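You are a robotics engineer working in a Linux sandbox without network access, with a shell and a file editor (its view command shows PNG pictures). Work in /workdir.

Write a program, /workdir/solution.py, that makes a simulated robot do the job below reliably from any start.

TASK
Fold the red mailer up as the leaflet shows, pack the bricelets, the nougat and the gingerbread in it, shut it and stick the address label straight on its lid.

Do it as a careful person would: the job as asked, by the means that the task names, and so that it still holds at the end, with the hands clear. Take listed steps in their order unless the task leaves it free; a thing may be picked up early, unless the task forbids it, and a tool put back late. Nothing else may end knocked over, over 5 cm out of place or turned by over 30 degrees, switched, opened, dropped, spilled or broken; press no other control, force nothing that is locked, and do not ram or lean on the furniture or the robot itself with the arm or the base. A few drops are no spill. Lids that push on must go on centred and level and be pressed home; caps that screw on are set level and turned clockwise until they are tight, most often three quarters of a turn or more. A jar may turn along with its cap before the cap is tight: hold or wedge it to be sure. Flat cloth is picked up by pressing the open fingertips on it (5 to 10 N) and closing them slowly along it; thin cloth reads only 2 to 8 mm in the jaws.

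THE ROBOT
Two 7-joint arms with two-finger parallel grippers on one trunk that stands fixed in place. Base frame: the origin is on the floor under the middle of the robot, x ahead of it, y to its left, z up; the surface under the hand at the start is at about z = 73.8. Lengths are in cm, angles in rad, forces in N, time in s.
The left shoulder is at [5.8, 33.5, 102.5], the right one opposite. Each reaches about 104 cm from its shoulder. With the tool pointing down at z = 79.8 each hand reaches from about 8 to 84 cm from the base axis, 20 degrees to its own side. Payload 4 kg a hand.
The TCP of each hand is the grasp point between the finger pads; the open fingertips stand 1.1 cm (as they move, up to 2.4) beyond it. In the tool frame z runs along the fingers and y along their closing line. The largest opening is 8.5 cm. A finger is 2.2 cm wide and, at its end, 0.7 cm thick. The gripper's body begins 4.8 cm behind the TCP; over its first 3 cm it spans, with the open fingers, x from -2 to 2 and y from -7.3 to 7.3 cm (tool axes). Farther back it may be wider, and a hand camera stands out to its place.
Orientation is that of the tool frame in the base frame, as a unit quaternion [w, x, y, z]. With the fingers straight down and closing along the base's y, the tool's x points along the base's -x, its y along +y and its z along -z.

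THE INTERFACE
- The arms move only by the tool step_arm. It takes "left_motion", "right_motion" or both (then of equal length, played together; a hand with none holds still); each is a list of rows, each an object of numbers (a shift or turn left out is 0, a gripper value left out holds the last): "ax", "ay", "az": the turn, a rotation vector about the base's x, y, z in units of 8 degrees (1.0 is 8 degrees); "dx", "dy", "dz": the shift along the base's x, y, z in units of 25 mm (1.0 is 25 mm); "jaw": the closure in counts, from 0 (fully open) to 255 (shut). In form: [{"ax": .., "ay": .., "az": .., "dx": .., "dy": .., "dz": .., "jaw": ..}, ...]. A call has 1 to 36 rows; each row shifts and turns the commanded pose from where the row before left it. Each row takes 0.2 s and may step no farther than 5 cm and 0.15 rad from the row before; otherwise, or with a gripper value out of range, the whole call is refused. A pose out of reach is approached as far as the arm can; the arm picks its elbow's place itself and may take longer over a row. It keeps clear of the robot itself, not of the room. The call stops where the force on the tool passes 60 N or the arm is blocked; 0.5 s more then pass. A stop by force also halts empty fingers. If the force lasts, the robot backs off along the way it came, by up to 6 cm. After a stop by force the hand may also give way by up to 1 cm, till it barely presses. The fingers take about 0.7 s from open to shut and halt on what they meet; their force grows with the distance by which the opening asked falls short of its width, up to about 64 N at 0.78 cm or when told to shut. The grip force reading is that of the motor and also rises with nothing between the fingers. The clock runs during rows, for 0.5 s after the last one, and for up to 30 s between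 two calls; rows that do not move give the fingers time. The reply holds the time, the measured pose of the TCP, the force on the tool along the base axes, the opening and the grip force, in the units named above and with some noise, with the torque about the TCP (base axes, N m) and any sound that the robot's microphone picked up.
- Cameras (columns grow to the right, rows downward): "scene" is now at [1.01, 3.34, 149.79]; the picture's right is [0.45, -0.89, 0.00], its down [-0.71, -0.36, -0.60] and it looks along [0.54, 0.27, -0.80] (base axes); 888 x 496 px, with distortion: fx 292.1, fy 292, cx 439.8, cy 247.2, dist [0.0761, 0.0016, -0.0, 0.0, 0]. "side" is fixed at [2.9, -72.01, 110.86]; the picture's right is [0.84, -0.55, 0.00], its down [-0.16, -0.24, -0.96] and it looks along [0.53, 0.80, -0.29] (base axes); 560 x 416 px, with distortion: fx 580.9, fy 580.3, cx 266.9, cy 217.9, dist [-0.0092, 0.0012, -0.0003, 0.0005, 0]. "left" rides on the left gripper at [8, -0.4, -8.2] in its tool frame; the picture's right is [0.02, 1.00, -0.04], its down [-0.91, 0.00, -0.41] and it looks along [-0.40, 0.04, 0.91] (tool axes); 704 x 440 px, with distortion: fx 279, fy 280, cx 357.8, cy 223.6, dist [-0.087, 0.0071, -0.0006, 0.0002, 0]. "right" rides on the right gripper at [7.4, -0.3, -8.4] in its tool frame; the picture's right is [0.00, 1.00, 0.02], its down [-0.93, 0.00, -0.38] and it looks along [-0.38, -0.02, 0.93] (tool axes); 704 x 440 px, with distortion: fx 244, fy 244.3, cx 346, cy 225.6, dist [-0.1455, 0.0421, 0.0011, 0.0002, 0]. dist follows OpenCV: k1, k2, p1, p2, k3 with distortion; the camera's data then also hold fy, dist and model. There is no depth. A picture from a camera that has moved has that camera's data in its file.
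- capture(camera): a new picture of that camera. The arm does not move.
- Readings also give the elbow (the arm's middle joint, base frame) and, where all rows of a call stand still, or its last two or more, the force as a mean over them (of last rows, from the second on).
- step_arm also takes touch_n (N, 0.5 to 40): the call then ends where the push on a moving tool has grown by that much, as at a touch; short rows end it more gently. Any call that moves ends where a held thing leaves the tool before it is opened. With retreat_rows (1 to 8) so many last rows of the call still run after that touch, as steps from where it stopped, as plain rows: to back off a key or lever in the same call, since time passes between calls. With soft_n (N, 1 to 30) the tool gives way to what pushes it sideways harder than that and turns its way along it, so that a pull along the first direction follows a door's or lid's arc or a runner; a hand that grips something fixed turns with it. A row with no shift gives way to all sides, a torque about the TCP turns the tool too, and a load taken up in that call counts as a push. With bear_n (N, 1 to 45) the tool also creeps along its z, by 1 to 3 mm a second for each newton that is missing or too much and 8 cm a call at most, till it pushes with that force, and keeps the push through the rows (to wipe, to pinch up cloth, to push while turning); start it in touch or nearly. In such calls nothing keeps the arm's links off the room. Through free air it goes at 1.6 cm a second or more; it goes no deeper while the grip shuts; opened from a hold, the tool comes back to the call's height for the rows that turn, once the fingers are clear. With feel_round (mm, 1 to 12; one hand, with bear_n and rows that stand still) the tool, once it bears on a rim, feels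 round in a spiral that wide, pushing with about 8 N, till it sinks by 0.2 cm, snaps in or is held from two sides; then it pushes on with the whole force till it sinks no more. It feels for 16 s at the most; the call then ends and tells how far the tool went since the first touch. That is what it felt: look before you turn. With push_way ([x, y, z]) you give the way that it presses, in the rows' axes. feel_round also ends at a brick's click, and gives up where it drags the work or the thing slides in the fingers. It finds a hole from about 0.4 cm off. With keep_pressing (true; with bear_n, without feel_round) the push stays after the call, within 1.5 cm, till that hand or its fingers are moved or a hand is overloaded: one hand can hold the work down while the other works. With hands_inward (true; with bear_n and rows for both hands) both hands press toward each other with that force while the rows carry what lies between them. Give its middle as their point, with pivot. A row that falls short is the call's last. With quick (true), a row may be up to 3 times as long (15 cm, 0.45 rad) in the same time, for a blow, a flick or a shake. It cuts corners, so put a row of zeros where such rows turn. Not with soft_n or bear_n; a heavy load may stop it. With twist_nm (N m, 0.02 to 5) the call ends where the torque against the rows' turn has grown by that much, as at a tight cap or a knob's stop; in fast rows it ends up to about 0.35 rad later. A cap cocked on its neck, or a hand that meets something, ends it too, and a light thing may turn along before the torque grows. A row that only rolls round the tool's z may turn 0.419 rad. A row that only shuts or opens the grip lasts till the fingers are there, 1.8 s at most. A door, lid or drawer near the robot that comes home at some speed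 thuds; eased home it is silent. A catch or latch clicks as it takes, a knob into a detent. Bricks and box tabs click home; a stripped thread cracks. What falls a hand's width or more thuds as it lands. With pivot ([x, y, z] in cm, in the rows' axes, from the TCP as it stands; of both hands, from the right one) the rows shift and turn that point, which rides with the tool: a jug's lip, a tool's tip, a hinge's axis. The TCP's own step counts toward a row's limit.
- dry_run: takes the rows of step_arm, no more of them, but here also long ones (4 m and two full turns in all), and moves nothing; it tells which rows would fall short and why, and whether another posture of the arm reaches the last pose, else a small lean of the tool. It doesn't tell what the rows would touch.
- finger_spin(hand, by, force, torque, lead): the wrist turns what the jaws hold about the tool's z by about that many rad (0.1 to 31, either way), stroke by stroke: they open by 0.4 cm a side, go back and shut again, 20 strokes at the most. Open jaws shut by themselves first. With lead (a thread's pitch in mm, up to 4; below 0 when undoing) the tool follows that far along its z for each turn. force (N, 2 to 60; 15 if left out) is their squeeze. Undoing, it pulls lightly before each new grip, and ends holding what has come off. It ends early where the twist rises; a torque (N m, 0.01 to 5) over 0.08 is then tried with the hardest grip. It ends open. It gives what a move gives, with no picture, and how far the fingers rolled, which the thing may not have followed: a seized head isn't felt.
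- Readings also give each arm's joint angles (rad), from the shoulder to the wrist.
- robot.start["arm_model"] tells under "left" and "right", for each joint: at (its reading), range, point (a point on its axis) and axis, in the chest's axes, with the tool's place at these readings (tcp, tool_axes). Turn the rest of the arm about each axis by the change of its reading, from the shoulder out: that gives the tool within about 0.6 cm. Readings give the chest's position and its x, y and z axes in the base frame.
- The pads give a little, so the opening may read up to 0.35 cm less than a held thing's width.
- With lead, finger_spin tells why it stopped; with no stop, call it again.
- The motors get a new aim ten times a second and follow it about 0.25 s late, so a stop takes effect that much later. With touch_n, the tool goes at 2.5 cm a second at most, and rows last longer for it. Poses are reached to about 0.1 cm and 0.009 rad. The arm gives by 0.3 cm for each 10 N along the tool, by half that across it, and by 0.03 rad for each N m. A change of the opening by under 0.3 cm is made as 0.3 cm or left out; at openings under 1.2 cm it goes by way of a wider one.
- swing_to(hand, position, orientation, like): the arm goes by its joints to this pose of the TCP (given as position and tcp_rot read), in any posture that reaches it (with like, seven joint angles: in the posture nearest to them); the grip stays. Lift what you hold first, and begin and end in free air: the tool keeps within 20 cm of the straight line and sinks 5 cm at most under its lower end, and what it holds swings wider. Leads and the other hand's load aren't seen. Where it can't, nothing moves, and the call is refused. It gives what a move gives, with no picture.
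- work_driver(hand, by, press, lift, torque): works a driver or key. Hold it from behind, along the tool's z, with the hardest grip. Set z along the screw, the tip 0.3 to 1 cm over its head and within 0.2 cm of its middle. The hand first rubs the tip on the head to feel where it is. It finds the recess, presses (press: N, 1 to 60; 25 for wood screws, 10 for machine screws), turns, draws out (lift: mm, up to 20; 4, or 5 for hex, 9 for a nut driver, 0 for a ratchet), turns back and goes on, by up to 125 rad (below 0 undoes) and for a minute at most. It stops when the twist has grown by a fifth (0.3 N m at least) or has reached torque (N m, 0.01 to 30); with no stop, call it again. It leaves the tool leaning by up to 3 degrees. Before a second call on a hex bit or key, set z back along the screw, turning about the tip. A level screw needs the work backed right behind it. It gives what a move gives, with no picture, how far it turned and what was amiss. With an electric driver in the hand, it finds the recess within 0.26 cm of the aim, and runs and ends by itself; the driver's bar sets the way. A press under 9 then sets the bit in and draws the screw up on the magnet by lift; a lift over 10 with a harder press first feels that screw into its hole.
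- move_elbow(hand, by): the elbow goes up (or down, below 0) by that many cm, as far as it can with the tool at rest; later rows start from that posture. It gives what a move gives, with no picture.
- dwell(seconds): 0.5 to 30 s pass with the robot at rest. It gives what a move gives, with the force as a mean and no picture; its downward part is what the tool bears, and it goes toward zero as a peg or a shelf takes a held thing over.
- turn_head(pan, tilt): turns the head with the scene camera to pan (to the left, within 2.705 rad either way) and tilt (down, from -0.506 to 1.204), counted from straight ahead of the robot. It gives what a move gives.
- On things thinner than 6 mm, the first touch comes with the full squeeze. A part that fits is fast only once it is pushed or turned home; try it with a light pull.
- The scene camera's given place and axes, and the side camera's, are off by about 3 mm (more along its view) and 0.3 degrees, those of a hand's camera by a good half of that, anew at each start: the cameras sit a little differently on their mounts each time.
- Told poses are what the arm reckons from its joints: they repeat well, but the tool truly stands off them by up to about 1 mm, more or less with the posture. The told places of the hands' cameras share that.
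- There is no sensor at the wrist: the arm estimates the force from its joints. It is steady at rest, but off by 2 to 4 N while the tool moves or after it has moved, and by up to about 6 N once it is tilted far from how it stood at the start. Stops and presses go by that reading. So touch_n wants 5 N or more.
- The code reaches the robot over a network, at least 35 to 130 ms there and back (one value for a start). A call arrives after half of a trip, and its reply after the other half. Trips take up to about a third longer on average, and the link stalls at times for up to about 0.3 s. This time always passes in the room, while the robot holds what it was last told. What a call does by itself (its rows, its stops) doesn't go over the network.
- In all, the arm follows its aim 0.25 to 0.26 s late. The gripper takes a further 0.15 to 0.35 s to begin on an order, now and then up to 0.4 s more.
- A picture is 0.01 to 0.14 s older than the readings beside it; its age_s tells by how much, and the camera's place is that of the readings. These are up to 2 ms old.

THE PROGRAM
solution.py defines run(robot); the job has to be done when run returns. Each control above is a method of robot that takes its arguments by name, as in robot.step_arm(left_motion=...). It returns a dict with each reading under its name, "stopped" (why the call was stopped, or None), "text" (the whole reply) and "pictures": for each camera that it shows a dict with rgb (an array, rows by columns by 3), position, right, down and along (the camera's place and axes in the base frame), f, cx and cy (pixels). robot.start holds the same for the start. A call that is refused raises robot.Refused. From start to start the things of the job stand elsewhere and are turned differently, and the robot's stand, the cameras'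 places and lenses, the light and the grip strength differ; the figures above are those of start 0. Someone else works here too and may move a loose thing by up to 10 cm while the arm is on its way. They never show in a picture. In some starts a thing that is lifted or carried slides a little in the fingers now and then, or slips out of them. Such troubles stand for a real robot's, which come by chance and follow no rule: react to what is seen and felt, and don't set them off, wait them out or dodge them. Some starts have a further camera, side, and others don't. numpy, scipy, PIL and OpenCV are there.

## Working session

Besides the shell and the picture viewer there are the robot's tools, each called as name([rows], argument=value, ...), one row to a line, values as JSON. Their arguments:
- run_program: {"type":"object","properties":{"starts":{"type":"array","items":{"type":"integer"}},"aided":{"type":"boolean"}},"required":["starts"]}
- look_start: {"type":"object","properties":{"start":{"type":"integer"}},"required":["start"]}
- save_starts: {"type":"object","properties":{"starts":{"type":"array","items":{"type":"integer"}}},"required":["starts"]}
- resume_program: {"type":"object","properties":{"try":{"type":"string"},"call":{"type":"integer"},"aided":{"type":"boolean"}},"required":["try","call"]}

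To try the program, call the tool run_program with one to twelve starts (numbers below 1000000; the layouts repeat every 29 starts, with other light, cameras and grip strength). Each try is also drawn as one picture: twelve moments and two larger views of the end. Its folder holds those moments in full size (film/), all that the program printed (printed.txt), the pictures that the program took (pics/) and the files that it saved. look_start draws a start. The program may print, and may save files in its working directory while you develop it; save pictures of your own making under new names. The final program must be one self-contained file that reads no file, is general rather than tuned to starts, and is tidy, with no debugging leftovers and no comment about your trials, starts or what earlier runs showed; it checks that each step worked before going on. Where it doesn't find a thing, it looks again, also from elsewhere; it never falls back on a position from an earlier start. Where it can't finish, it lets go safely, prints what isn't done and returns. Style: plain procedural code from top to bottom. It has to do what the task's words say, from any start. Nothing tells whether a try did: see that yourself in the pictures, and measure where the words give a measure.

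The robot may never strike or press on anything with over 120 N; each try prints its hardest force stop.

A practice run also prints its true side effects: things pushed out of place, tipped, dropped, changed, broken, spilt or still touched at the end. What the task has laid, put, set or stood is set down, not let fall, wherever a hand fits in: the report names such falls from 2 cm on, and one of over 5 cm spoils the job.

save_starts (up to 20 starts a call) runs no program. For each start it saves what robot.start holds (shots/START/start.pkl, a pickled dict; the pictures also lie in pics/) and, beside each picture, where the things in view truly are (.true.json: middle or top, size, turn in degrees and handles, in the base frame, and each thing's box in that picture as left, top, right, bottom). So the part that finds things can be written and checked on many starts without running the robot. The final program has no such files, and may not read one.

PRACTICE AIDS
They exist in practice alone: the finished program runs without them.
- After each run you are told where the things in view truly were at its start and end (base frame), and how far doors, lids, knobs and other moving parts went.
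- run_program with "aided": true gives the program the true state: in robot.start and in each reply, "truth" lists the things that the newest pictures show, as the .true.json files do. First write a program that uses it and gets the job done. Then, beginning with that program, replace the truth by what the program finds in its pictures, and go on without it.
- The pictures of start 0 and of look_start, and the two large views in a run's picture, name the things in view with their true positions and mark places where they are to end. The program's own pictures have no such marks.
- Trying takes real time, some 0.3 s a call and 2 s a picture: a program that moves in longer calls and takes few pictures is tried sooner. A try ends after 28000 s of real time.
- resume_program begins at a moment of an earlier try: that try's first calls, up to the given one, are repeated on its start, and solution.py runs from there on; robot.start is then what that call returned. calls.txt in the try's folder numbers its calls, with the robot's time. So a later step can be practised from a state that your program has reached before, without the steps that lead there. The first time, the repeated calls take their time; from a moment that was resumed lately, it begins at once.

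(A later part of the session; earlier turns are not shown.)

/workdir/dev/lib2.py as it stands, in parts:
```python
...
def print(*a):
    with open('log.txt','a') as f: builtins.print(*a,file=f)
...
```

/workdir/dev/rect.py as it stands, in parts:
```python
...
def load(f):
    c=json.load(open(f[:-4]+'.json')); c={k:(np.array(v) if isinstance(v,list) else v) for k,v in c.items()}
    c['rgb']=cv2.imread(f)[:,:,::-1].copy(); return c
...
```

run_program(starts=[67,12,13,14,15,16,17,18], aided=true)

```text
start 67: the program ran to its end; ended at 782 s after 402 calls; force stops 0; side effects: none; picture: runs/059_start67/film.png
truly, at the start (base frame, cm): red mailer middle [58.4, -3.9, 73.9], turned -64.0 degrees; bricelets middle [48.3, -39.5, 74.6], turned 94.0 degrees; red mailer inside top [58.8, -3.7, 74.0], turned -64.0 degrees; nougat middle [59.2, -41.0, 74.6], turned -104.0 degrees; gingerbread middle [67.5, -34.8, 74.6], turned -66.0 degrees; address label middle [57.2, 30.4, 81.3], turned -95.0 degrees; red mailer left wall top middle [51.1, 11.2, 73.9], turned to 0.0 degrees (shut 90.0, open 0.0); red mailer left outer wall middle [52.8, 7.8, 73.9], turned to -0.0 degrees (shut 90.0, open 0.0); red mailer left inner wall middle [49.5, 14.6, 73.9], turned to 0.0 degrees (shut 90.0, open 0.0); red mailer left back ear middle [61.7, 10.7, 73.9], turned to 0.0 degrees (shut 90.0, open 0.0); red mailer left front ear middle [44.9, 2.6, 73.9], turned to -0.0 degrees (shut 90.0, open 0.0); label feeder middle [61.0, 30.1, 77.5], turned -95.0 degrees; red mailer left lid wing middle [70.5, 14.4, 73.9], turned to 0.0 degrees (shut 90.0, open 0.0); red mailer back wall middle [66.9, 0.2, 73.9], turned to -0.0 degrees (shut 90.0, open 0.0);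 red mailer front wall middle [49.9, -8.0, 73.9], turned to 0.0 degrees (shut 90.0, open 0.0); red mailer lid middle [75.3, 4.3, 73.9], turned to 0.0 degrees (shut 90.0, open 0.0)
truly, at the end (base frame, cm): red mailer middle [52.1, -4.0, 73.9], turned -93.0 degrees; bricelets middle [53.0, -3.9, 74.8], turned -93.0 degrees; red mailer inside top [52.5, -4.0, 74.0], turned -93.0 degrees; nougat middle [52.1, -3.9, 76.5], turned -94.0 degrees; gingerbread middle [51.8, -3.9, 78.2], turned 86.0 degrees; address label middle [52.6, -6.1, 81.0], turned -93.0 degrees; red mailer left wall top middle [52.6, 5.1, 81.1], turned to 88.3 degrees (shut 90.0, open 0.0); red mailer left front ear middle [49.4, 5.3, 77.3], turned to 89.5 degrees (shut 90.0, open 0.0); red mailer left lid wing middle [52.6, 4.0, 78.2], turned to 99.4 degrees (shut 90.0, open 0.0); red mailer left outer wall middle [52.7, 5.3, 77.5], turned to 89.6 degrees (shut 90.0, open 0.0); red mailer left inner wall middle [52.6, 4.8, 77.5], turned to 91.1 degrees (shut 90.0, open 0.0); red mailer left back ear middle [55.8, 4.9, 77.3], turned to 89.5 degrees (shut 90.0, open 0.0); red mailer lid middle [52.2, -4.0, 80.9], turned to 91.5 degrees (shut 90.0, open 0.0); red mailer front wall middle [46.2, -3.7, 77.4], turned to 89.4 degrees (shut 90.0, open 0.0); red mailer tuck flap middle [46.5, -3.7, 77.3], turned to 88.1 degrees (shut 90.0, open 0.0); red mailer back wall middle [57.9, -4.3, 77.5], turned to 90.6 degrees (shut 90.0, open 0.0)
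truly, parts that move: red mailer left wall top turns from 90 (shut) to 0 (open) degrees: 0 at the start, 0 to 103.2 on the way, 88.3 at the end; red mailer left outer wall turns from 90 (shut) to 0 (open) degrees: -0 at the start, -4.4 to 90.3 on the way, 89.6 at the end; red mailer left inner wall turns from 90 (shut) to 0 (open) degrees: 0 at the start, 0 to 102 on the way, 91.1 at the end; red mailer left back ear turns from 90 (shut) to 0 (open) degrees: 0 at the start, -31.6 to 156.2 on the way, 89.5 at the end; red mailer left front ear turns from 90 (shut) to 0 (open) degrees: -0 at the start, -0.1 to 162.3 on the way, 89.5 at the end; red mailer left lid wing turns from 90 (shut) to 0 (open) degrees: 0 at the start, 0 to 172 on the way, 99.4 at the end; red mailer back wall turns from 90 (shut) to 0 (open) degrees: -0 at the start, -0.7 to 154.3 on the way, 90.6 at the end; red mailer front wall turns from 90 (shut) to 0 (open) degrees: 0 at the start, -35.9 to 126.4 on the way, 89.4 at the end
The mailer is folded, packed, shut and labelled.

start 12: the program ran to its end; ended at 760 s after 406 calls; force stops 0; side effects: none; picture: runs/059_start12/film.png
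truly, at the start (base frame, cm): red mailer middle [58.2, -9.6, 74.1], turned -69.0 degrees; bricelets middle [53.4, -46.5, 74.8], turned -130.0 degrees; red mailer inside top [58.5, -9.4, 74.2], turned -69.0 degrees; nougat middle [67.1, -40.3, 74.7], turned 104.0 degrees; gingerbread middle [77.0, -37.4, 74.8], turned -118.0 degrees; address label middle [53.9, 30.5, 81.5], turned -96.0 degrees; red mailer left inner wall middle [50.8, 9.7, 74.1], turned to 0.0 degrees (shut 90.0, open 0.0); red mailer left wall top middle [52.2, 6.1, 74.1], turned to 0.0 degrees (shut 90.0, open 0.0); red mailer left outer wall middle [53.5, 2.5, 74.1], turned to -0.0 degrees (shut 90.0, open 0.0); red mailer left front ear middle [45.3, -1.9, 74.1], turned to -0.0 degrees (shut 90.0, open 0.0); red mailer left back ear middle [62.7, 4.7, 74.1], turned to 0.0 degrees (shut 90.0, open 0.0); red mailer right front ear middle [53.6, -23.8, 74.1], turned to -0.0 degrees (shut 90.0, open 0.0); label feeder middle [57.7, 30.1, 77.7], turned -96.0 degrees; red mailer right inner wall middle [65.5, -28.8, 74.1], turned to 0.0 degrees (shut 90.0, open 0.0); red mailer front wall middle [49.4, -12.9, 74.1], turned to 0.0 degrees (shut 90.0, open 0.0); red mailer right wall top middle [64.1, -25.2, 74.1], turned to 0.0 degrees (shut 90.0, open 0.0)
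truly, at the end (base frame, cm): red mailer middle [54.1, -5.6, 74.1], turned -89.0 degrees; bricelets middle [54.8, -5.6, 75.0], turned -88.0 degrees; red mailer inside top [54.5, -5.6, 74.2], turned -89.0 degrees; nougat middle [54.2, -5.6, 76.6], turned -88.0 degrees; gingerbread middle [53.9, -5.7, 78.2], turned -88.0 degrees; address label middle [54.4, -7.7, 81.2], turned -88.0 degrees; red mailer left wall top middle [53.8, 3.5, 81.3], turned to 88.1 degrees (shut 90.0, open 0.0); red mailer left front ear middle [50.6, 3.4, 77.5], turned to 89.5 degrees (shut 90.0, open 0.0); red mailer left lid wing middle [53.9, 2.7, 78.3], turned to 94.5 degrees (shut 90.0, open 0.0); red mailer left outer wall middle [53.8, 3.7, 77.7], turned to 89.6 degrees (shut 90.0, open 0.0); red mailer left inner wall middle [53.9, 3.2, 77.7], turned to 91.4 degrees (shut 90.0, open 0.0); red mailer lid middle [54.1, -5.6, 81.1], turned to 91.5 degrees (shut 90.0, open 0.0); red mailer left back ear middle [57.0, 3.6, 77.5], turned to 89.5 degrees (shut 90.0, open 0.0); red mailer front wall middle [48.2, -5.8, 77.6], turned to 89.4 degrees (shut 90.0, open 0.0); red mailer tuck flap middle [48.4, -5.8, 77.5], turned to 88.1 degrees (shut 90.0, open 0.0); red mailer back wall middle [59.9, -5.5, 77.7], turned to 90.6 degrees (shut 90.0, open 0.0)
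truly, parts that move: red mailer left inner wall turns from 90 (shut) to 0 (open) degrees: 0 at the start, 0 to 104.7 on the way, 91.4 at the end; red mailer left wall top turns from 90 (shut) to 0 (open) degrees: 0 at the start, 0 to 104 on the way, 88.1 at the end; red mailer left outer wall turns from 90 (shut) to 0 (open) degrees: -0 at the start, -4.2 to 90.3 on the way, 89.6 at the end; red mailer left front ear turns from 90 (shut) to 0 (open) degrees: -0 at the start, -0 to 161.7 on the way, 89.5 at the end; red mailer left back ear turns from 90 (shut) to 0 (open) degrees: 0 at the start, -30.8 to 155.2 on the way, 89.5 at the end; red mailer right front ear turns from 90 (shut) to 0 (open) degrees: -0 at the start, -0 to 159.6 on the way, 89.5 at the end; red mailer right inner wall turns from 90 (shut) to 0 (open) degrees: 0 at the start, -0.4 to 102.5 on the way, 90.8 at the end; red mailer front wall turns from 90 (shut) to 0 (open) degrees: 0 at the start, -35.2 to 125.4 on the way, 89.4 at the end
The mailer is folded, packed, shut and labelled.

start 13: the program ran to its end; ended at 454 s after 244 calls; force stops 0; side effects: none; picture: runs/059_start13/film.png
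truly, at the start (base frame, cm): red mailer middle [53.5, -1.5, 73.4], turned -100.0 degrees; bricelets middle [46.3, -40.3, 74.1], turned -103.0 degrees; red mailer inside top [53.9, -1.6, 73.5], turned -100.0 degrees; nougat middle [58.0, -40.5, 74.1], turned -82.0 degrees; gingerbread middle [67.9, -38.0, 74.1], turned -99.0 degrees; address label middle [64.1, 33.5, 80.8], turned -68.0 degrees; red mailer front wall middle [44.2, 0.2, 73.4], turned to 0.0 degrees (shut 90.0, open 0.0); red mailer left front ear middle [46.5, 11.7, 73.4], turned to -0.0 degrees (shut 90.0, open 0.0); red mailer left outer wall middle [55.8, 11.2, 73.4], turned to -0.0 degrees (shut 90.0, open 0.0); red mailer left wall top middle [56.5, 15.0, 73.4], turned to 0.0 degrees (shut 90.0, open 0.0); red mailer right front ear middle [42.3, -11.4, 73.4], turned to -0.0 degrees (shut 90.0, open 0.0); red mailer right inner wall middle [49.8, -21.7, 73.4], turned to 0.0 degrees (shut 90.0, open 0.0); red mailer back wall middle [62.8, -3.2, 73.4], turned to -0.0 degrees (shut 90.0, open 0.0); red mailer left inner wall middle [57.2, 18.7, 73.4], turned to 0.0 degrees (shut 90.0, open 0.0); red mailer right outer wall middle [51.2, -14.2, 73.4], turned to -0.0 degrees (shut 90.0, open 0.0); red mailer left back ear middle [64.7, 8.4, 73.4], turned to 0.0 degrees (shut 90.0, open 0.0)
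truly, at the end (base frame, cm): red mailer middle [53.2, -2.8, 73.4], turned -90.0 degrees; bricelets middle [53.8, -2.6, 74.3], turned -90.0 degrees; red mailer inside top [53.6, -2.8, 73.5], turned -90.0 degrees; nougat middle [53.3, -2.6, 76.0], turned 90.0 degrees; gingerbread middle [67.9, -38.0, 74.1], turned -99.0 degrees; address label middle [64.1, 33.5, 80.8], turned -68.0 degrees; red mailer right lid wing middle [59.4, -14.0, 86.4], turned to 0.8 degrees (shut 90.0, open 0.0); red mailer tuck flap middle [59.9, -2.7, 95.3], turned to -0.0 degrees (shut 90.0, open 0.0); red mailer left lid wing middle [59.4, 8.5, 86.4], turned to 0.4 degrees (shut 90.0, open 0.0); red mailer right wall top middle [53.2, -11.9, 80.6], turned to 87.8 degrees (shut 90.0, open 0.0); red mailer right outer wall middle [53.2, -12.1, 77.0], turned to 89.6 degrees (shut 90.0, open 0.0); red mailer right front ear middle [49.9, -11.9, 76.8], turned to 89.5 degrees (shut 90.0, open 0.0); red mailer lid middle [59.4, -2.7, 86.3], turned to -1.5 degrees (shut 90.0, open 0.0); label feeder middle [67.6, 34.9, 77.0], turned -68.0 degrees; red mailer right inner wall middle [53.2, -11.6, 77.0], turned to 92.3 degrees (shut 90.0, open 0.0); red mailer left wall top middle [53.2, 6.4, 80.6], turned to 88.2 degrees (shut 90.0, open 0.0)
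truly, parts that move: red mailer front wall turns from 90 (shut) to 0 (open) degrees: 0 at the start, -37.3 to 127.7 on the way, 89.2 at the end; red mailer left front ear turns from 90 (shut) to 0 (open) degrees: -0 at the start, -0 to 159.4 on the way, 89.5 at the end; red mailer left outer wall turns from 90 (shut) to 0 (open) degrees: -0 at the start, -3.6 to 90.3 on the way, 89.6 at the end; red mailer left wall top turns from 90 (shut) to 0 (open) degrees: 0 at the start, 0 to 100.8 on the way, 88.2 at the end; red mailer right front ear turns from 90 (shut) to 0 (open) degrees: -0 at the start, -0 to 162.4 on the way, 89.5 at the end; red mailer right inner wall turns from 90 (shut) to 0 (open) degrees: 0 at the start, -0.1 to 100.9 on the way, 92.3 at the end; red mailer back wall turns from 90 (shut) to 0 (open) degrees: -0 at the start, -0 to 157.7 on the way, 88.9 at the end; red mailer left inner wall turns from 90 (shut) to 0 (open) degrees: 0 at the start, 0 to 101.4 on the way, 91.2 at the end
Stopped: the nougat is not in sight. Not done: pack the nougat, pack the gingerbread, fold the wings, fold the tuck, shut the lid, take the label, stick the label on.

start 14: the program ran to its end; ended at 188 s after 103 calls; force stops 0; side effects: gp box front is still touched; picture: runs/059_start14/film.png
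truly, at the start (base frame, cm): red mailer middle [48.5, -14.8, 74.7], turned -71.0 degrees; bricelets middle [39.5, -47.5, 75.4], turned -137.0 degrees; red mailer inside top [48.9, -14.7, 74.8], turned -71.0 degrees; nougat middle [51.4, -49.0, 75.4], turned -92.0 degrees; gingerbread middle [59.1, -43.1, 75.4], turned -108.0 degrees; address label middle [53.8, 22.5, 82.1], turned -80.0 degrees; red mailer left front ear middle [35.9, -6.7, 74.7], turned to -0.0 degrees (shut 90.0, open 0.0); red mailer left outer wall middle [44.3, -2.5, 74.7], turned to -0.0 degrees (shut 90.0, open 0.0); red mailer left wall top middle [43.1, 1.1, 74.7], turned to 0.0 degrees (shut 90.0, open 0.0); red mailer left inner wall middle [41.9, 4.7, 74.7], turned to 0.0 degrees (shut 90.0, open 0.0); red mailer front wall middle [39.6, -17.8, 74.7], turned to 0.0 degrees (shut 90.0, open 0.0); red mailer left back ear middle [53.5, -0.7, 74.7], turned to 0.0 degrees (shut 90.0, open 0.0); red mailer back wall middle [57.4, -11.7, 74.7], turned to -0.0 degrees (shut 90.0, open 0.0); red mailer right inner wall middle [55.1, -34.3, 74.7], turned to 0.0 degrees (shut 90.0, open 0.0); red mailer right front ear middle [43.4, -28.9, 74.7], turned to -0.0 degrees (shut 90.0, open 0.0); red mailer left lid wing middle [62.7, 1.9, 74.7], turned to 0.0 degrees (shut 90.0, open 0.0)
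truly, at the end (base frame, cm): red mailer middle [50.7, -13.1, 79.5], turned -97.0 degrees; bricelets middle [39.3, -61.6, 75.4], turned -180.0 degrees; red mailer inside top [50.6, -13.1, 79.2], turned -97.0 degrees; nougat middle [51.4, -49.0, 75.4], turned -92.0 degrees; gingerbread middle [62.6, -47.0, 75.4], turned -108.0 degrees; address label middle [53.8, 22.5, 82.1], turned -80.0 degrees; red mailer left front ear middle [58.1, -2.2, 86.6], turned to 0.0 degrees (shut 90.0, open 0.0); red mailer front wall middle [56.8, -13.9, 86.7], turned to 5.5 degrees (shut 90.0, open 0.0); red mailer left outer wall middle [52.3, -0.2, 79.6], turned to -0.2 degrees (shut 90.0, open 0.0); red mailer left lid wing middle [61.4, -3.1, 74.7], turned to 0.1 degrees (shut 90.0, open 0.0); red mailer lid middle [60.0, -14.3, 74.7], turned to 2.2 degrees (shut 90.0, open 0.0); red mailer left wall top middle [52.8, 3.6, 79.6], turned to 0.0 degrees (shut 90.0, open 0.0); red mailer back wall middle [50.7, -13.1, 74.8], turned to 126.1 degrees (shut 90.0, open 0.0); red mailer left back ear middle [52.0, -1.5, 74.8], turned to -0.3 degrees (shut 90.0, open 0.0); red mailer right front ear middle [55.2, -25.5, 86.6], turned to 0.0 degrees (shut 90.0, open 0.0); red mailer tuck flap middle [68.9, -15.4, 74.7], turned to 0.0 degrees (shut 90.0, open 0.0)
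truly, parts that move: red mailer left front ear turns from 90 (shut) to 0 (open) degrees: -0 at the start, -0 to -0 on the way, 0 at the end; red mailer left outer wall turns from 90 (shut) to 0 (open) degrees: -0 at the start, -4 to 0.1 on the way, -0.2 at the end; red mailer left wall top turns from 90 (shut) to 0 (open) degrees: 0 at the start, 0 to 0 on the way, 0 at the end; red mailer left inner wall turns from 90 (shut) to 0 (open) degrees: 0 at the start, 0 to 0 on the way, 0 at the end; red mailer front wall turns from 90 (shut) to 0 (open) degrees: 0 at the start, -31.4 to 127.7 on the way, 5.5 at the end; red mailer left back ear turns from 90 (shut) to 0 (open) degrees: 0 at the start, -0.3 to 0.1 on the way, -0.3 at the end; red mailer back wall turns from 90 (shut) to 0 (open) degrees: -0 at the start, -0 to 143 on the way, 126.1 at the end; red mailer right inner wall turns from 90 (shut) to 0 (open) degrees: 0 at the start, 0 to 0 on the way, 0 at the end
The left hand could not be lifted clear: a pose is out of reach
Stopped: a pose is out of reach. Not done: raise the back wall, set the back wall upright, build the first side, build the second side, pack the bricelets, pack the nougat, pack the gingerbread, fold the wings, fold the tuck, shut the lid, take the label, stick the label on.

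start 15: the program ran to its end; ended at 711 s after 378 calls; force stops 0; side effects: none; picture: runs/059_start15/film.png
truly, at the start (base frame, cm): red mailer middle [49.5, -10.7, 73.6], turned -118.0 degrees; bricelets middle [40.4, -52.2, 74.3], turned 169.0 degrees; red mailer inside top [49.9, -10.9, 73.7], turned -118.0 degrees; nougat middle [49.9, -43.7, 74.3], turned -85.0 degrees; gingerbread middle [59.2, -52.5, 74.3], turned 116.0 degrees; address label middle [52.9, 27.4, 81.0], turned -116.0 degrees; red mailer front wall middle [41.2, -6.3, 73.6], turned to 0.0 degrees (shut 90.0, open 0.0); red mailer left front ear middle [46.8, 4.0, 73.6], turned to -0.0 degrees (shut 90.0, open 0.0); red mailer left outer wall middle [55.6, 0.7, 73.6], turned to -0.0 degrees (shut 90.0, open 0.0); red mailer right front ear middle [35.9, -16.7, 73.6], turned to -0.0 degrees (shut 90.0, open 0.0); red mailer left wall top middle [57.4, 4.1, 73.6], turned to 0.0 degrees (shut 90.0, open 0.0); red mailer left inner wall middle [59.2, 7.4, 73.6], turned to 0.0 degrees (shut 90.0, open 0.0); red mailer right lid wing middle [60.9, -29.5, 73.6], turned to 0.0 degrees (shut 90.0, open 0.0); red mailer right outer wall middle [43.5, -22.2, 73.6], turned to -0.0 degrees (shut 90.0, open 0.0); red mailer left back ear middle [63.2, -4.7, 73.6], turned to 0.0 degrees (shut 90.0, open 0.0); red mailer back wall middle [57.9, -15.2, 73.6], turned to -0.0 degrees (shut 90.0, open 0.0)
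truly, at the end (base frame, cm): red mailer middle [52.5, -10.9, 73.6], turned -92.0 degrees; bricelets middle [53.1, -10.9, 74.5], turned -91.0 degrees; red mailer inside top [52.9, -10.9, 73.7], turned -92.0 degrees; nougat middle [52.7, -11.0, 76.2], turned 89.0 degrees; gingerbread middle [52.5, -11.0, 77.9], turned -92.0 degrees; address label middle [52.9, -12.8, 80.7], turned -91.0 degrees; red mailer left wall top middle [52.7, -1.8, 80.8], turned to 87.7 degrees (shut 90.0, open 0.0); red mailer left front ear middle [49.4, -1.7, 77.1], turned to 89.5 degrees (shut 90.0, open 0.0); red mailer left lid wing middle [52.7, -2.8, 77.9], turned to 97.8 degrees (shut 90.0, open 0.0); red mailer left outer wall middle [52.7, -1.6, 77.2], turned to 89.6 degrees (shut 90.0, open 0.0); red mailer left inner wall middle [52.7, -2.1, 77.3], turned to 91.7 degrees (shut 90.0, open 0.0); red mailer left back ear middle [55.9, -1.9, 77.0], turned to 89.5 degrees (shut 90.0, open 0.0); red mailer lid middle [52.5, -10.9, 80.6], turned to 91.4 degrees (shut 90.0, open 0.0); red mailer front wall middle [46.6, -10.8, 77.2], turned to 89.4 degrees (shut 90.0, open 0.0); red mailer tuck flap middle [46.8, -10.8, 77.1], turned to 88.2 degrees (shut 90.0, open 0.0); red mailer back wall middle [58.3, -11.1, 77.2], turned to 90.7 degrees (shut 90.0, open 0.0)
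truly, parts that move: red mailer front wall turns from 90 (shut) to 0 (open) degrees: 0 at the start, -33.1 to 128.8 on the way, 89.4 at the end; red mailer left front ear turns from 90 (shut) to 0 (open) degrees: -0 at the start, -0 to 159.3 on the way, 89.5 at the end; red mailer left outer wall turns from 90 (shut) to 0 (open) degrees: -0 at the start, -4 to 90.3 on the way, 89.6 at the end; red mailer right front ear turns from 90 (shut) to 0 (open) degrees: -0 at the start, -0 to 160.3 on the way, 89.5 at the end; red mailer left wall top turns from 90 (shut) to 0 (open) degrees: 0 at the start, 0 to 101 on the way, 87.7 at the end; red mailer left inner wall turns from 90 (shut) to 0 (open) degrees: 0 at the start, 0 to 104.9 on the way, 91.7 at the end; red mailer right lid wing turns from 90 (shut) to 0 (open) degrees: 0 at the start, 0 to 171.5 on the way, 98.3 at the end; red mailer right outer wall turns from 90 (shut) to 0 (open) degrees: -0 at the start, -0.5 to 90.3 on the way, 89.7 at the end
The mailer is folded, packed, shut and labelled.

start 16: the program ran to its end; ended at 162 s after 132 calls; force stops 0; side effects: gp wafers broken; picture: runs/059_start16/film.png
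truly, at the start (base frame, cm): red mailer middle [46.7, 7.6, 73.2], turned -76.0 degrees; bricelets middle [46.1, -25.6, 73.9], turned -32.0 degrees; red mailer inside top [47.1, 7.7, 73.3], turned -76.0 degrees; nougat middle [57.0, -32.5, 73.8], turned 102.0 degrees; gingerbread middle [67.1, -28.4, 73.9], turned 165.0 degrees; address label middle [47.2, 43.8, 80.6], turned -97.0 degrees; red mailer right inner wall middle [51.6, -12.4, 73.2], turned to 0.0 degrees (shut 90.0, open 0.0); red mailer right wall top middle [50.7, -8.7, 73.2], turned to 0.0 degrees (shut 90.0, open 0.0); red mailer left outer wall middle [43.6, 20.1, 73.2], turned to -0.0 degrees (shut 90.0, open 0.0); red mailer left front ear middle [34.9, 16.7, 73.2], turned to -0.0 degrees (shut 90.0, open 0.0); red mailer front wall middle [37.5, 5.3, 73.2], turned to 0.0 degrees (shut 90.0, open 0.0); red mailer left wall top middle [42.7, 23.9, 73.2], turned to 0.0 degrees (shut 90.0, open 0.0); red mailer right outer wall middle [49.8, -5.0, 73.2], turned to -0.0 degrees (shut 90.0, open 0.0); red mailer left back ear middle [52.9, 21.1, 73.2], turned to 0.0 degrees (shut 90.0, open 0.0); red mailer back wall middle [55.9, 9.8, 73.2], turned to -0.0 degrees (shut 90.0, open 0.0); red mailer right front ear middle [40.4, -6.0, 73.2], turned to -0.0 degrees (shut 90.0, open 0.0)
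truly, at the end (base frame, cm): red mailer middle [46.7, 7.6, 73.2], turned -76.0 degrees; bricelets middle [43.4, -36.4, 73.9], turned -33.0 degrees; red mailer inside top [47.1, 7.6, 73.3], turned -76.0 degrees; nougat middle [57.0, -32.5, 73.8], turned 102.0 degrees; gingerbread middle [67.1, -28.4, 73.9], turned 165.0 degrees; address label middle [47.2, 43.8, 80.6], turned -97.0 degrees; label feeder middle [50.9, 43.4, 76.8], turned -97.0 degrees; red mailer right inner wall middle [51.6, -12.4, 73.2], turned to -0.0 degrees (shut 90.0, open 0.0); red mailer left inner wall middle [41.8, 27.5, 73.2], turned to 0.0 degrees (shut 90.0, open 0.0); red mailer left back ear middle [52.9, 21.1, 73.2], turned to 0.0 degrees (shut 90.0, open 0.0); red mailer left wall top middle [42.7, 23.9, 73.2], turned to 0.0 degrees (shut 90.0, open 0.0); red mailer left outer wall middle [43.6, 20.1, 73.2], turned to -0.0 degrees (shut 90.0, open 0.0); red mailer right wall top middle [50.7, -8.7, 73.2], turned to -0.0 degrees (shut 90.0, open 0.0); red mailer left lid wing middle [62.3, 23.0, 73.2], turned to 0.0 degrees (shut 90.0, open 0.0); red mailer right front ear middle [40.4, -6.0, 73.2], turned to 0.0 degrees (shut 90.0, open 0.0); red mailer right outer wall middle [49.8, -5.0, 73.2], turned to -0.0 degrees (shut 90.0, open 0.0)
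truly, parts that move: red mailer right inner wall turns from 90 (shut) to 0 (open) degrees: 0 at the start, 0 to 0 on the way, -0 at the end; red mailer right wall top turns from 90 (shut) to 0 (open) degrees: 0 at the start, 0 to 0 on the way, -0 at the end; red mailer left outer wall turns from 90 (shut) to 0 (open) degrees: -0 at the start, -0 to -0 on the way, -0 at the end; red mailer left front ear turns from 90 (shut) to 0 (open) degrees: -0 at the start, -0 to -0 on the way, 0 at the end; red mailer front wall turns from 90 (shut) to 0 (open) degrees: 0 at the start, 0 to 0 on the way, 0 at the end; red mailer left wall top turns from 90 (shut) to 0 (open) degrees: 0 at the start, 0 to 0 on the way, 0 at the end; red mailer right outer wall turns from 90 (shut) to 0 (open) degrees: -0 at the start, -0 to -0 on the way, -0 at the end; red mailer left back ear turns from 90 (shut) to 0 (open) degrees: 0 at the start, 0 to 0 on the way, 0 at the end
Stopped: the bricelets could not be picked up. Not done: make room, raise the front wall, raise the back wall, set the back wall upright, build the first side, build the second side, pack the bricelets, pack the nougat, pack the gingerbread, fold the wings, fold the tuck, shut the lid, take the label, stick the label on.

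start 17: the program ran to its end; ended at 140 s after 78 calls; force stops 0; side effects: none; picture: runs/059_start17/film.png
truly, at the start (base frame, cm): red mailer middle [40.7, 2.6, 75.0], turned -105.0 degrees; bricelets middle [39.1, -36.7, 75.7], turned -114.0 degrees; red mailer inside top [41.1, 2.5, 75.1], turned -105.0 degrees; nougat middle [48.1, -38.5, 75.7], turned -103.0 degrees; gingerbread middle [58.3, -36.9, 75.6], turned -155.0 degrees; address label middle [51.2, 36.4, 82.4], turned -98.0 degrees; red mailer left back ear middle [52.6, 11.5, 75.0], turned to 0.0 degrees (shut 90.0, open 0.0); red mailer left lid wing middle [61.8, 8.7, 75.0], turned to 0.0 degrees (shut 90.0, open 0.0); red mailer left outer wall middle [43.9, 15.1, 75.0], turned to -0.0 degrees (shut 90.0, open 0.0); red mailer left wall top middle [44.9, 18.8, 75.0], turned to 0.0 degrees (shut 90.0, open 0.0); red mailer back wall middle [49.8, 0.2, 75.0], turned to -0.0 degrees (shut 90.0, open 0.0); red mailer left inner wall middle [45.9, 22.5, 75.0], turned to 0.0 degrees (shut 90.0, open 0.0); red mailer lid middle [58.8, -2.2, 75.0], turned to 0.0 degrees (shut 90.0, open 0.0); red mailer left front ear middle [34.6, 16.2, 75.0], turned to -0.0 degrees (shut 90.0, open 0.0); label feeder middle [54.9, 35.8, 78.6], turned -98.0 degrees; red mailer right inner wall middle [35.5, -17.3, 75.0], turned to 0.0 degrees (shut 90.0, open 0.0)
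truly, at the end (base frame, cm): red mailer middle [53.0, -0.3, 75.0], turned -90.0 degrees; bricelets middle [39.1, -36.7, 75.7], turned -114.0 degrees; red mailer inside top [53.4, -0.3, 75.1], turned -90.0 degrees; nougat middle [48.1, -38.5, 75.7], turned -103.0 degrees; gingerbread middle [58.3, -36.9, 75.6], turned -155.0 degrees; address label middle [51.2, 36.4, 82.4], turned -98.0 degrees; red mailer right lid wing middle [66.9, -11.5, 85.2], turned to 0.6 degrees (shut 90.0, open 0.0); red mailer left front ear middle [44.4, 11.4, 77.0], turned to -0.0 degrees (shut 90.0, open 0.0); red mailer right inner wall middle [53.0, -20.8, 75.0], turned to 0.1 degrees (shut 90.0, open 0.0); red mailer left lid wing middle [66.9, 11.0, 85.2], turned to 0.0 degrees (shut 90.0, open 0.0); red mailer right back ear middle [61.0, -12.0, 77.7], turned to 0.1 degrees (shut 90.0, open 0.0); red mailer right wall top middle [53.0, -17.0, 75.0], turned to -0.1 degrees (shut 90.0, open 0.0); red mailer right outer wall middle [53.0, -13.2, 75.0], turned to 0.0 degrees (shut 90.0, open 0.0); red mailer left wall top middle [53.0, 16.5, 75.0], turned to 0.0 degrees (shut 90.0, open 0.0); red mailer left outer wall middle [53.0, 12.7, 75.0], turned to 0.1 degrees (shut 90.0, open 0.0); red mailer right front ear middle [44.4, -12.0, 77.0], turned to 0.0 degrees (shut 90.0, open 0.0)
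truly, parts that move: red mailer left back ear turns from 90 (shut) to 0 (open) degrees: 0 at the start, 0 to 0 on the way, 0 at the end; red mailer left lid wing turns from 90 (shut) to 0 (open) degrees: 0 at the start, 0 to 0 on the way, 0 at the end; red mailer left outer wall turns from 90 (shut) to 0 (open) degrees: -0 at the start, -3.8 to 0.3 on the way, 0.1 at the end; red mailer left wall top turns from 90 (shut) to 0 (open) degrees: 0 at the start, 0 to 0 on the way, 0 at the end; red mailer back wall turns from 90 (shut) to 0 (open) degrees: -0 at the start, -0 to 144.4 on the way, 51.7 at the end; red mailer left inner wall turns from 90 (shut) to 0 (open) degrees: 0 at the start, 0 to 0 on the way, 0 at the end; red mailer lid turns from 90 (shut) to 0 (open) degrees: 0 at the start, 0 to 9.1 on the way, -0 at the end; red mailer left front ear turns from 90 (shut) to 0 (open) degrees: -0 at the start, -0 to -0 on the way, -0 at the end
Stopped: a pose is out of reach. Not done: set the back wall upright, build the first side, build the second side, pack the bricelets, pack the nougat, pack the gingerbread, fold the wings, fold the tuck, shut the lid, take the label, stick the label on.

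start 18: the program ran to its end; ended at 694 s after 373 calls; force stops 0; side effects: gp label is still touched; picture: runs/059_start18/film.png
truly, at the start (base frame, cm): red mailer middle [39.2, 6.4, 74.6], turned -72.0 degrees; bricelets middle [33.9, -32.7, 75.4], turned -110.0 degrees; red mailer inside top [39.6, 6.6, 74.7], turned -72.0 degrees; nougat middle [46.4, -36.7, 75.4], turned -69.0 degrees; gingerbread middle [57.5, -27.5, 75.4], turned 111.0 degrees; address label middle [44.7, 40.0, 82.1], turned -108.0 degrees; red mailer lid middle [57.0, 12.3, 74.6], turned to 0.0 degrees (shut 90.0, open 0.0); red mailer left lid wing middle [53.6, 23.0, 74.6], turned to 0.0 degrees (shut 90.0, open 0.0); red mailer back wall middle [48.2, 9.4, 74.6], turned to -0.0 degrees (shut 90.0, open 0.0); red mailer left back ear middle [44.4, 20.5, 74.6], turned to 0.0 degrees (shut 90.0, open 0.0); red mailer tuck flap middle [65.6, 15.1, 74.6], turned to -0.0 degrees (shut 90.0, open 0.0); red mailer left outer wall middle [35.2, 18.7, 74.6], turned to -0.0 degrees (shut 90.0, open 0.0); red mailer right lid wing middle [60.6, 1.6, 74.6], turned to 0.0 degrees (shut 90.0, open 0.0); label feeder middle [48.3, 38.9, 78.3], turned -108.0 degrees; red mailer right back ear middle [51.7, -1.8, 74.6], turned to 0.0 degrees (shut 90.0, open 0.0); red mailer right inner wall middle [45.6, -13.1, 74.6], turned to 0.0 degrees (shut 90.0, open 0.0)
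truly, at the end (base frame, cm): red mailer middle [53.5, 1.8, 74.6], turned -90.0 degrees; bricelets middle [54.2, 2.0, 75.6], turned -90.0 degrees; red mailer inside top [53.9, 1.8, 74.7], turned -90.0 degrees; nougat middle [53.6, 1.9, 77.3], turned 90.0 degrees; gingerbread middle [53.4, 1.8, 78.9], turned -90.0 degrees; address label middle [49.8, 2.6, 94.4], turned -157.0 degrees; red mailer lid middle [53.4, 1.8, 81.7], turned to 90.7 degrees (shut 90.0, open 0.0); red mailer left wall top middle [53.4, 10.9, 81.9], turned to 89.4 degrees (shut 90.0, open 0.0); red mailer left lid wing middle [53.4, 9.9, 79.0], turned to 97.5 degrees (shut 90.0, open 0.0); red mailer front wall middle [47.6, 1.7, 78.2], turned to 89.3 degrees (shut 90.0, open 0.0); red mailer tuck flap middle [47.8, 1.7, 78.2], turned to 88.9 degrees (shut 90.0, open 0.0); red mailer right wall top middle [53.5, -7.4, 81.9], turned to 88.2 degrees (shut 90.0, open 0.0); red mailer left front ear middle [50.1, 10.8, 78.1], turned to 89.5 degrees (shut 90.0, open 0.0); red mailer left inner wall middle [53.4, 10.6, 78.3], turned to 90.9 degrees (shut 90.0, open 0.0); red mailer left outer wall middle [53.4, 11.1, 78.3], turned to 89.7 degrees (shut 90.0, open 0.0); red mailer left back ear middle [56.6, 10.9, 78.0], turned to 89.5 degrees (shut 90.0, open 0.0)
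truly, parts that move: red mailer lid turns from 90 (shut) to 0 (open) degrees: 0 at the start, -13.3 to 90.7 on the way, 90.7 at the end; red mailer left lid wing turns from 90 (shut) to 0 (open) degrees: 0 at the start, 0 to 169.9 on the way, 97.5 at the end; red mailer back wall turns from 90 (shut) to 0 (open) degrees: -0 at the start, -0 to 155.9 on the way, 91 at the end; red mailer left back ear turns from 90 (shut) to 0 (open) degrees: 0 at the start, -41.3 to 150.8 on the way, 89.5 at the end; red mailer tuck flap turns from 90 (shut) to 0 (open) degrees: -0 at the start, -0 to 112.9 on the way, 88.9 at the end; red mailer left outer wall turns from 90 (shut) to 0 (open) degrees: -0 at the start, -0.5 to 90.3 on the way, 89.7 at the end; red mailer right lid wing turns from 90 (shut) to 0 (open) degrees: 0 at the start, 0 to 171.5 on the way, 98.1 at the end; red mailer right back ear turns from 90 (shut) to 0 (open) degrees: 0 at the start, -41.3 to 159.1 on the way, 89.5 at the end
Stopped: the arm was stopped in row 2 (left hand): the arm was blocked (upper arm on something outside); the commanded pose is now the measured one. Not done: stick the label on.
```

```bash
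cd /workdir; dev/grips 059 | cut -c1-400; W=140 dev/lg 059 16 1 | sed 's/| (.*//' | head -34
```

```text
12: | n4.1 4.29 3.95/9.2  | b5.2 5.41 5.12/9.9  | n4.1 4.24 3.95/11.6  | g5.5 5.64 5.41/15.6 L0.29/0.1 L0.21/0.1 L0.05/52.2 L0.05/52.3 
13: | b5.2 5.35 5.11/6.1  | n4.0 4.23 3.88/7.2 
14: | b5.2 5.35 5.12/8.6  | g5.3 5.45 5.15/8.3 
15: | b5.2 5.43 5.04/6.2  | n3.8 3.93 3.52/5.3  | g5.1 5.24 4.91/10.1 L0.33/0.0 L0.23/0.1 L0.04/56.0 L0.04/55.9 
16: | b5.2 5.43 4.89 <heard: crack> 5.19 4.68 5.01 4.47  | b5.2 5.37 4.95 5.25 4.68 4.95 4.44/0.2  | b5.2 5.43 4.92/0.2 5.25 4.71 5.04 4.44  | b5.2 5.43 4.92 5.25 4.71 5.04 4.44  | b5.2 5.43 4.95 5.25 4.65 4.95 4.44 
17:
18: | g5.3 5.53 5.28/15.7  | b5.2 5.35 5.11/22.8  | n3.8 3.92 3.71/24.1  | g5.3 5.53/0.2 5.28/17.5 L0.24/0.1 L0.28/0.1 L0.03/76.4 L0.03/76.6 
67: | g5.1 5.24 5.02/9.5  | b5.2 5.40 5.17/6.9  | n4.2 4.29 4.03/11.3  | g5.1 5.24 5.02/10.3 L0.23/0.2 L0.04/10.9 L0.04/10.6 
STEP 1 make_room () call 25 t 38.8  
=places x=43.09 y=5.32 z=73.04 yaw=-86.0 x=52.58 y=5.99 z=73.04 yaw=-90.0
#26 pick:850 R(27.9 -12.5 11.3) g8.52/0.0 F(-1 1 1) 
=bricelets x=45.93 y=-25.55 z=74.64 length=12.4 width=5.12 yaw=148.2 fit=1.00 | err (-0.2 0.0 0.7) 0.2 [12.5, 5.2, 1.7] t0
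#28 pick:862 R(32.6 -8.0 3.1) g6.51/0.1 F(0 1 1) 
=bricelets x=45.20 y=-25.49 z=74.64 length=12.6 width=5.14 yaw=145.8 | err (-0.1 6.0 0.7) -2.2 [12.5, 5.2, 1.7] t0
#30 pick:869 R(32.6 -8.0 3.2) g6.51/0.0 F(0 1 1) 
#31 pick:870 R(32.6 -7.9 12.2) g6.51/0.0 F(-1 0 -1) 
#32 pick:850 R(28.2 -12.2 11.3) g8.52/0.0 F(0 1 0) 
=bricelets x=44.80 y=-34.02 z=74.64 length=12.5 width=5.12 yaw=147.4 fit=1.00 | err (-0.2 -0.0 0.7) 0.4 [12.5, 5.2, 1.7] t0
#34 pick:850 R(36.2 -15.3 11.3) g8.52/0.1 F(-2 1 -1) 
=bricelets x=44.79 y=-33.98 z=74.64 length=12.4 width=5.12 yaw=147.4 fit=1.00 | err (-0.2 0.0 0.7) 0.4 [12.5, 5.2, 1.7] t0
#36 pick:862 R(40.4 -11.1 3.1) g6.51/0.1 F(-1 0 0) 
=bricelets x=44.73 y=-33.96 z=74.64 length=12.4 width=5.12 yaw=147.4 fit=0.95 | err (-0.3 0.0 0.7) 0.4 [12.5, 5.2, 1.7] t0
#38 pick:864 R(40.4 -11.0 0.1) g6.51/0.1 F(0 1 1) 
#39 gauge:825 R(40.4 -11.0 -0.1) g5.85/0.0 F(0 1 1) 
#40 gauge:827 R(39.9 -10.5 -0.1) g5.85/0.1 F(0 0 -1) 
=bricelets x=44.98 y=-33.58 z=74.64 length=12.4 width=5.10 yaw=146.6 fit=1.00 | err (-0.2 0.1 0.7) -0.4 [12.5, 5.2, 1.7] t0
#42 gauge:827 R(41.1 -11.7 -0.0) g5.85/0.0 F(-2 0 1) 
=bricelets x=44.43 y=-34.45 z=74.64 length=12.4 width=5.09 yaw=147.1 fit=0.88 | err (-0.2 0.0 0.7) 0.1 [12.5, 5.2, 1.7] t0
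#44 squeeze:838 R(40.8 -11.5 -0.2) g5.43/0.0 F(0 0 0) 
#45 squeeze:839 R(40.8 -11.5 -0.3) g4.89/0.0 F(-1 -1 1) 
!STOP stopped in row 1 (right hand): the held thing left the tool; the commanded pose is now the measured 
!TEXT heard: crack
#46 squeeze:838 R(40.8 -11.4 -0.2) g5.19/0.1 F(-1 0 -1) 
#47 squeeze:839 R(40.8 -11.4 -0.3) g4.68/0.0 F(-1 0 -1) 
#48 squeeze:838 R(40.9 -11.4 -0.2) g5.01/0.1 F(-1 0 0) 
#49 squeeze:839 R(40.9 -11.4 -0.3) g4.47/0.0 F(-1 1 0) 
#50 pick:866 R(40.7 -11.6 2.3) g4.47/0.1 F(-1 1 -2) 
#51 pick:869 R(40.7 -11.5 2.8) g6.60/0.2 F(-1 1 -2) 
#52 pick:870 R(40.8 -11.5 11.8) g6.60/0.1 F(-1 2 -2) 
#53 pick:850 R(36.2 -15.2 11.3) g8.49/0.0 F(-2 1 0) 
=bricelets x=44.48 y=-34.48 z=74.64 length=12.4 width=4.18 yaw=146.9 fit=1.00 | err (-0.2 0.0 0.7) -0.1 [12.5, 5.2, 1.7] t0
#55 pick:862 R(40.9 -11.5 3.0) g5.55/0.1 F(-1 1 0) 
```

```bash
cd /workdir && W=170 dev/lg 059 18 13 'peel|label' | sed 's/| (.*//' | tail -16;  W=120 dev/lg 059 18 14 | sed -n '2,12p;23,34p'
```

```text
#353 peel_label:1411 L(-8.4 -5.1 8.0) g1.99/0.0 F(-2 3 0) 
#354 peel_label:1412 L(-7.5 -4.8 0.0) g1.99/0.1 F(-1 3 1) 
#355 peel_label:1413 L(-2.8 -3.1 -0.0) g1.99/0.1 F(-4 2 1) 
#356 peel_label:1415 L(-2.8 -3.1 -0.0) g1.33/0.0 F(-4 2 1) 
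#357 peel_label:1416 L(-2.8 -3.1 -0.0) g0.24/0.1 F(-4 2 1) 
#358 peel_label:1415 L(-2.8 -3.1 -0.0) g1.33/0.0 F(-4 2 1) 
#359 peel_label:1416 L(-2.8 -3.1 -0.0) g0.28/0.1 F(-4 2 1) 
#360 peel_label:1415 L(-2.8 -3.1 -0.0) g1.33/0.3 F(-4 2 1) 
#361 peel_label:1416 L(-2.8 -3.1 -0.0) g0.03/76.4 F(-5 1 1) 
#362 peel_label:1420 L(-1.4 -1.1 9.0) g0.03/76.6 F(-1 3 -2) 
#363 take_label:1442 L(-3.8 -3.3 9.3) g0.03/77.0 F(-3 2 2) R(-0.1 1.8 17.8) g8.47/0.0 F(1 -2 0) 
#364 take_label:1442 L(-3.0 -3.0 9.3) g0.03/76.4 F(-1 4 0) R(-1.0 2.0 17.5) g8.47/0.0 F(0 1 0) 
#365 take_label:1444 L(-3.1 -2.8 9.4) g0.03/76.6 F(0 3 1) 
#366 take_label:1445 L(-3.1 -2.8 9.4) g0.03/76.6 F(0 3 1) R(-1.0 1.9 17.6) g8.47/0.0 F(1 1 0) 
=label x=52.36 y=0.15 z=90.66 yaw=-92.1 front=90.6 back=90.3 lid=90.0 tuck=84.3 front ear-1=90.0 back ear-1=90.0 wing-1=100.0 outer-1=90.0 top-1=90.0 inner-1=90.0 front e
STEP 14 lay_label () call 368 t 687.9  
#369 lay_label:1460 L(-3.5 -2.5 8.7) g0.03/77.0 F(0 2 0) R(1.0 2.3 16.6) g8.47/0.0 F(5 3 -1) | (-2.4 0.9 -7.4) -3 fw=89 
!STOP stopped in row 2 (left hand): the arm was blocked (upper arm on something outside); the commanded po
!TEXT the left upper arm leant on something, up to 65 N
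!TEXT hardest press of base, trunk or arm so far: 63 N
!TEXT stops so far: 1
<run_path>.Trouble: the arm was stopped in row 2 (left hand): the arm was blocked (upper arm on something outside); the 
!TEXT the left upper arm leant on something, up to 7 N
!TEXT hardest press of base, trunk or arm so far: 63 N
!TEXT stops so far: 1
!TEXT the left upper arm leant on something, up to 13 N
!TEXT hardest press of base, trunk or arm so far: 63 N
```

```bash
cd /workdir && grep -E '^(352|353|355|362|364|366|369) ' runs/059_start18/joints.txt; for r in 059_start12 059_start15 059_start67 058_start58 058_start66 058_start69 054_start32; do echo $r $(grep peel_label runs/$r/joints.txt | sed -n 5p | cut -d' ' -f3-9) '|' $(grep lay_label runs/$r/joints.txt | sed -n 1p | cut -d' ' -f3-9); done; ls runs/059_start18/film; python3 - <<'E'
import pickle
d=pickle.load(open('/workdir/runs/059_start18/state14.pkl','rb')); r=d['readings']; print(r['left_elbow'],r['right_elbow'],r['left_position'])
import cv2,glob
f=sorted(glob.glob('/workdir/runs/059_start18/film/*'))
im=cv2.imread('/workdir/runs/059_start18/film.png'); cv2.imwrite('/tmp/a.png',im[600:])
E
```

```text
352 peel_label -1.393 0.623 -1.457 1.885 0.66 1.248 2.864 -0.641 0.588 -1.251 1.388 0.553 1.55 2.574
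353 peel_label -1.271 1.428 -0.709 1.115 -0.363 1.888 -2.438 -0.641 0.588 -1.253 1.388 0.553 1.55 2.574
355 peel_label -1.243 1.534 -0.677 1.241 -0.309 1.686 -2.328 -0.641 0.588 -1.251 1.388 0.553 1.55 2.574
362 peel_label -1.248 1.365 -0.75 1.379 -0.401 1.646 -2.417 -0.641 0.588 -1.251 1.388 0.553 1.55 2.574
364 take_label -0.915 2.114 -1.491 2.183 -0.984 -0.188 -1.646 0.604 0.719 -0.009 0.932 0.007 1.489 -2.18
366 take_label -0.915 2.114 -1.496 2.182 -0.983 -0.194 -1.648 0.602 0.719 -0.01 0.934 0.007 1.489 -2.178
369 lay_label -0.904 2.107 -1.513 2.192 -0.92 -0.244 -1.726 0.574 0.698 -0.003 1.002 0.014 1.44 -2.145
059_start12 -0.956 1.401 -0.354 1.508 -0.843 1.459 -1.979 | -0.25 1.234 -0.789 2.185 -2.403 0.874 -0.951
059_start15 -0.871 1.553 -0.62 1.141 -0.48 1.634 -2.321 | -0.265 1.426 -1.026 2.128 -2.609 0.707 -0.614
059_start67 -0.937 1.428 -0.403 1.435 -0.853 1.436 -2.044 | -0.354 1.244 -0.794 2.183 -2.201 0.771 -1.042
058_start58 -1.309 1.361 -0.162 2.007 -1.134 1.332 -1.438 | -0.436 1.154 -0.613 2.239 -2.037 0.911 -1.189
058_start66 -1.234 1.421 0.009 2.293 -1.101 1.3 -1.063 | -0.171 1.072 -0.497 1.97 -1.782 0.929 -1.623
058_start69 -1.396 1.381 0.0 2.086 -0.927 1.372 -1.311 | -0.358 1.182 -0.632 2.26 -2.168 0.949 -1.086
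054_start32 -1.288 1.381 -0.311 1.581 -0.829 1.464 -1.911 | -0.621 1.232 -0.757 2.262 -1.969 0.744 -1.129
00_0s.png
01_40s.png
02_72s.png
03_129s.png
04_190s.png
05_294s.png
06_339s.png
07_415s.png
08_490s.png
09_599s.png
10_642s.png
11_694s.png
[27.31, 62.52, 81.29] [29.09, -17.71, 134.1] [48.82, 5.14, 91.24]
```

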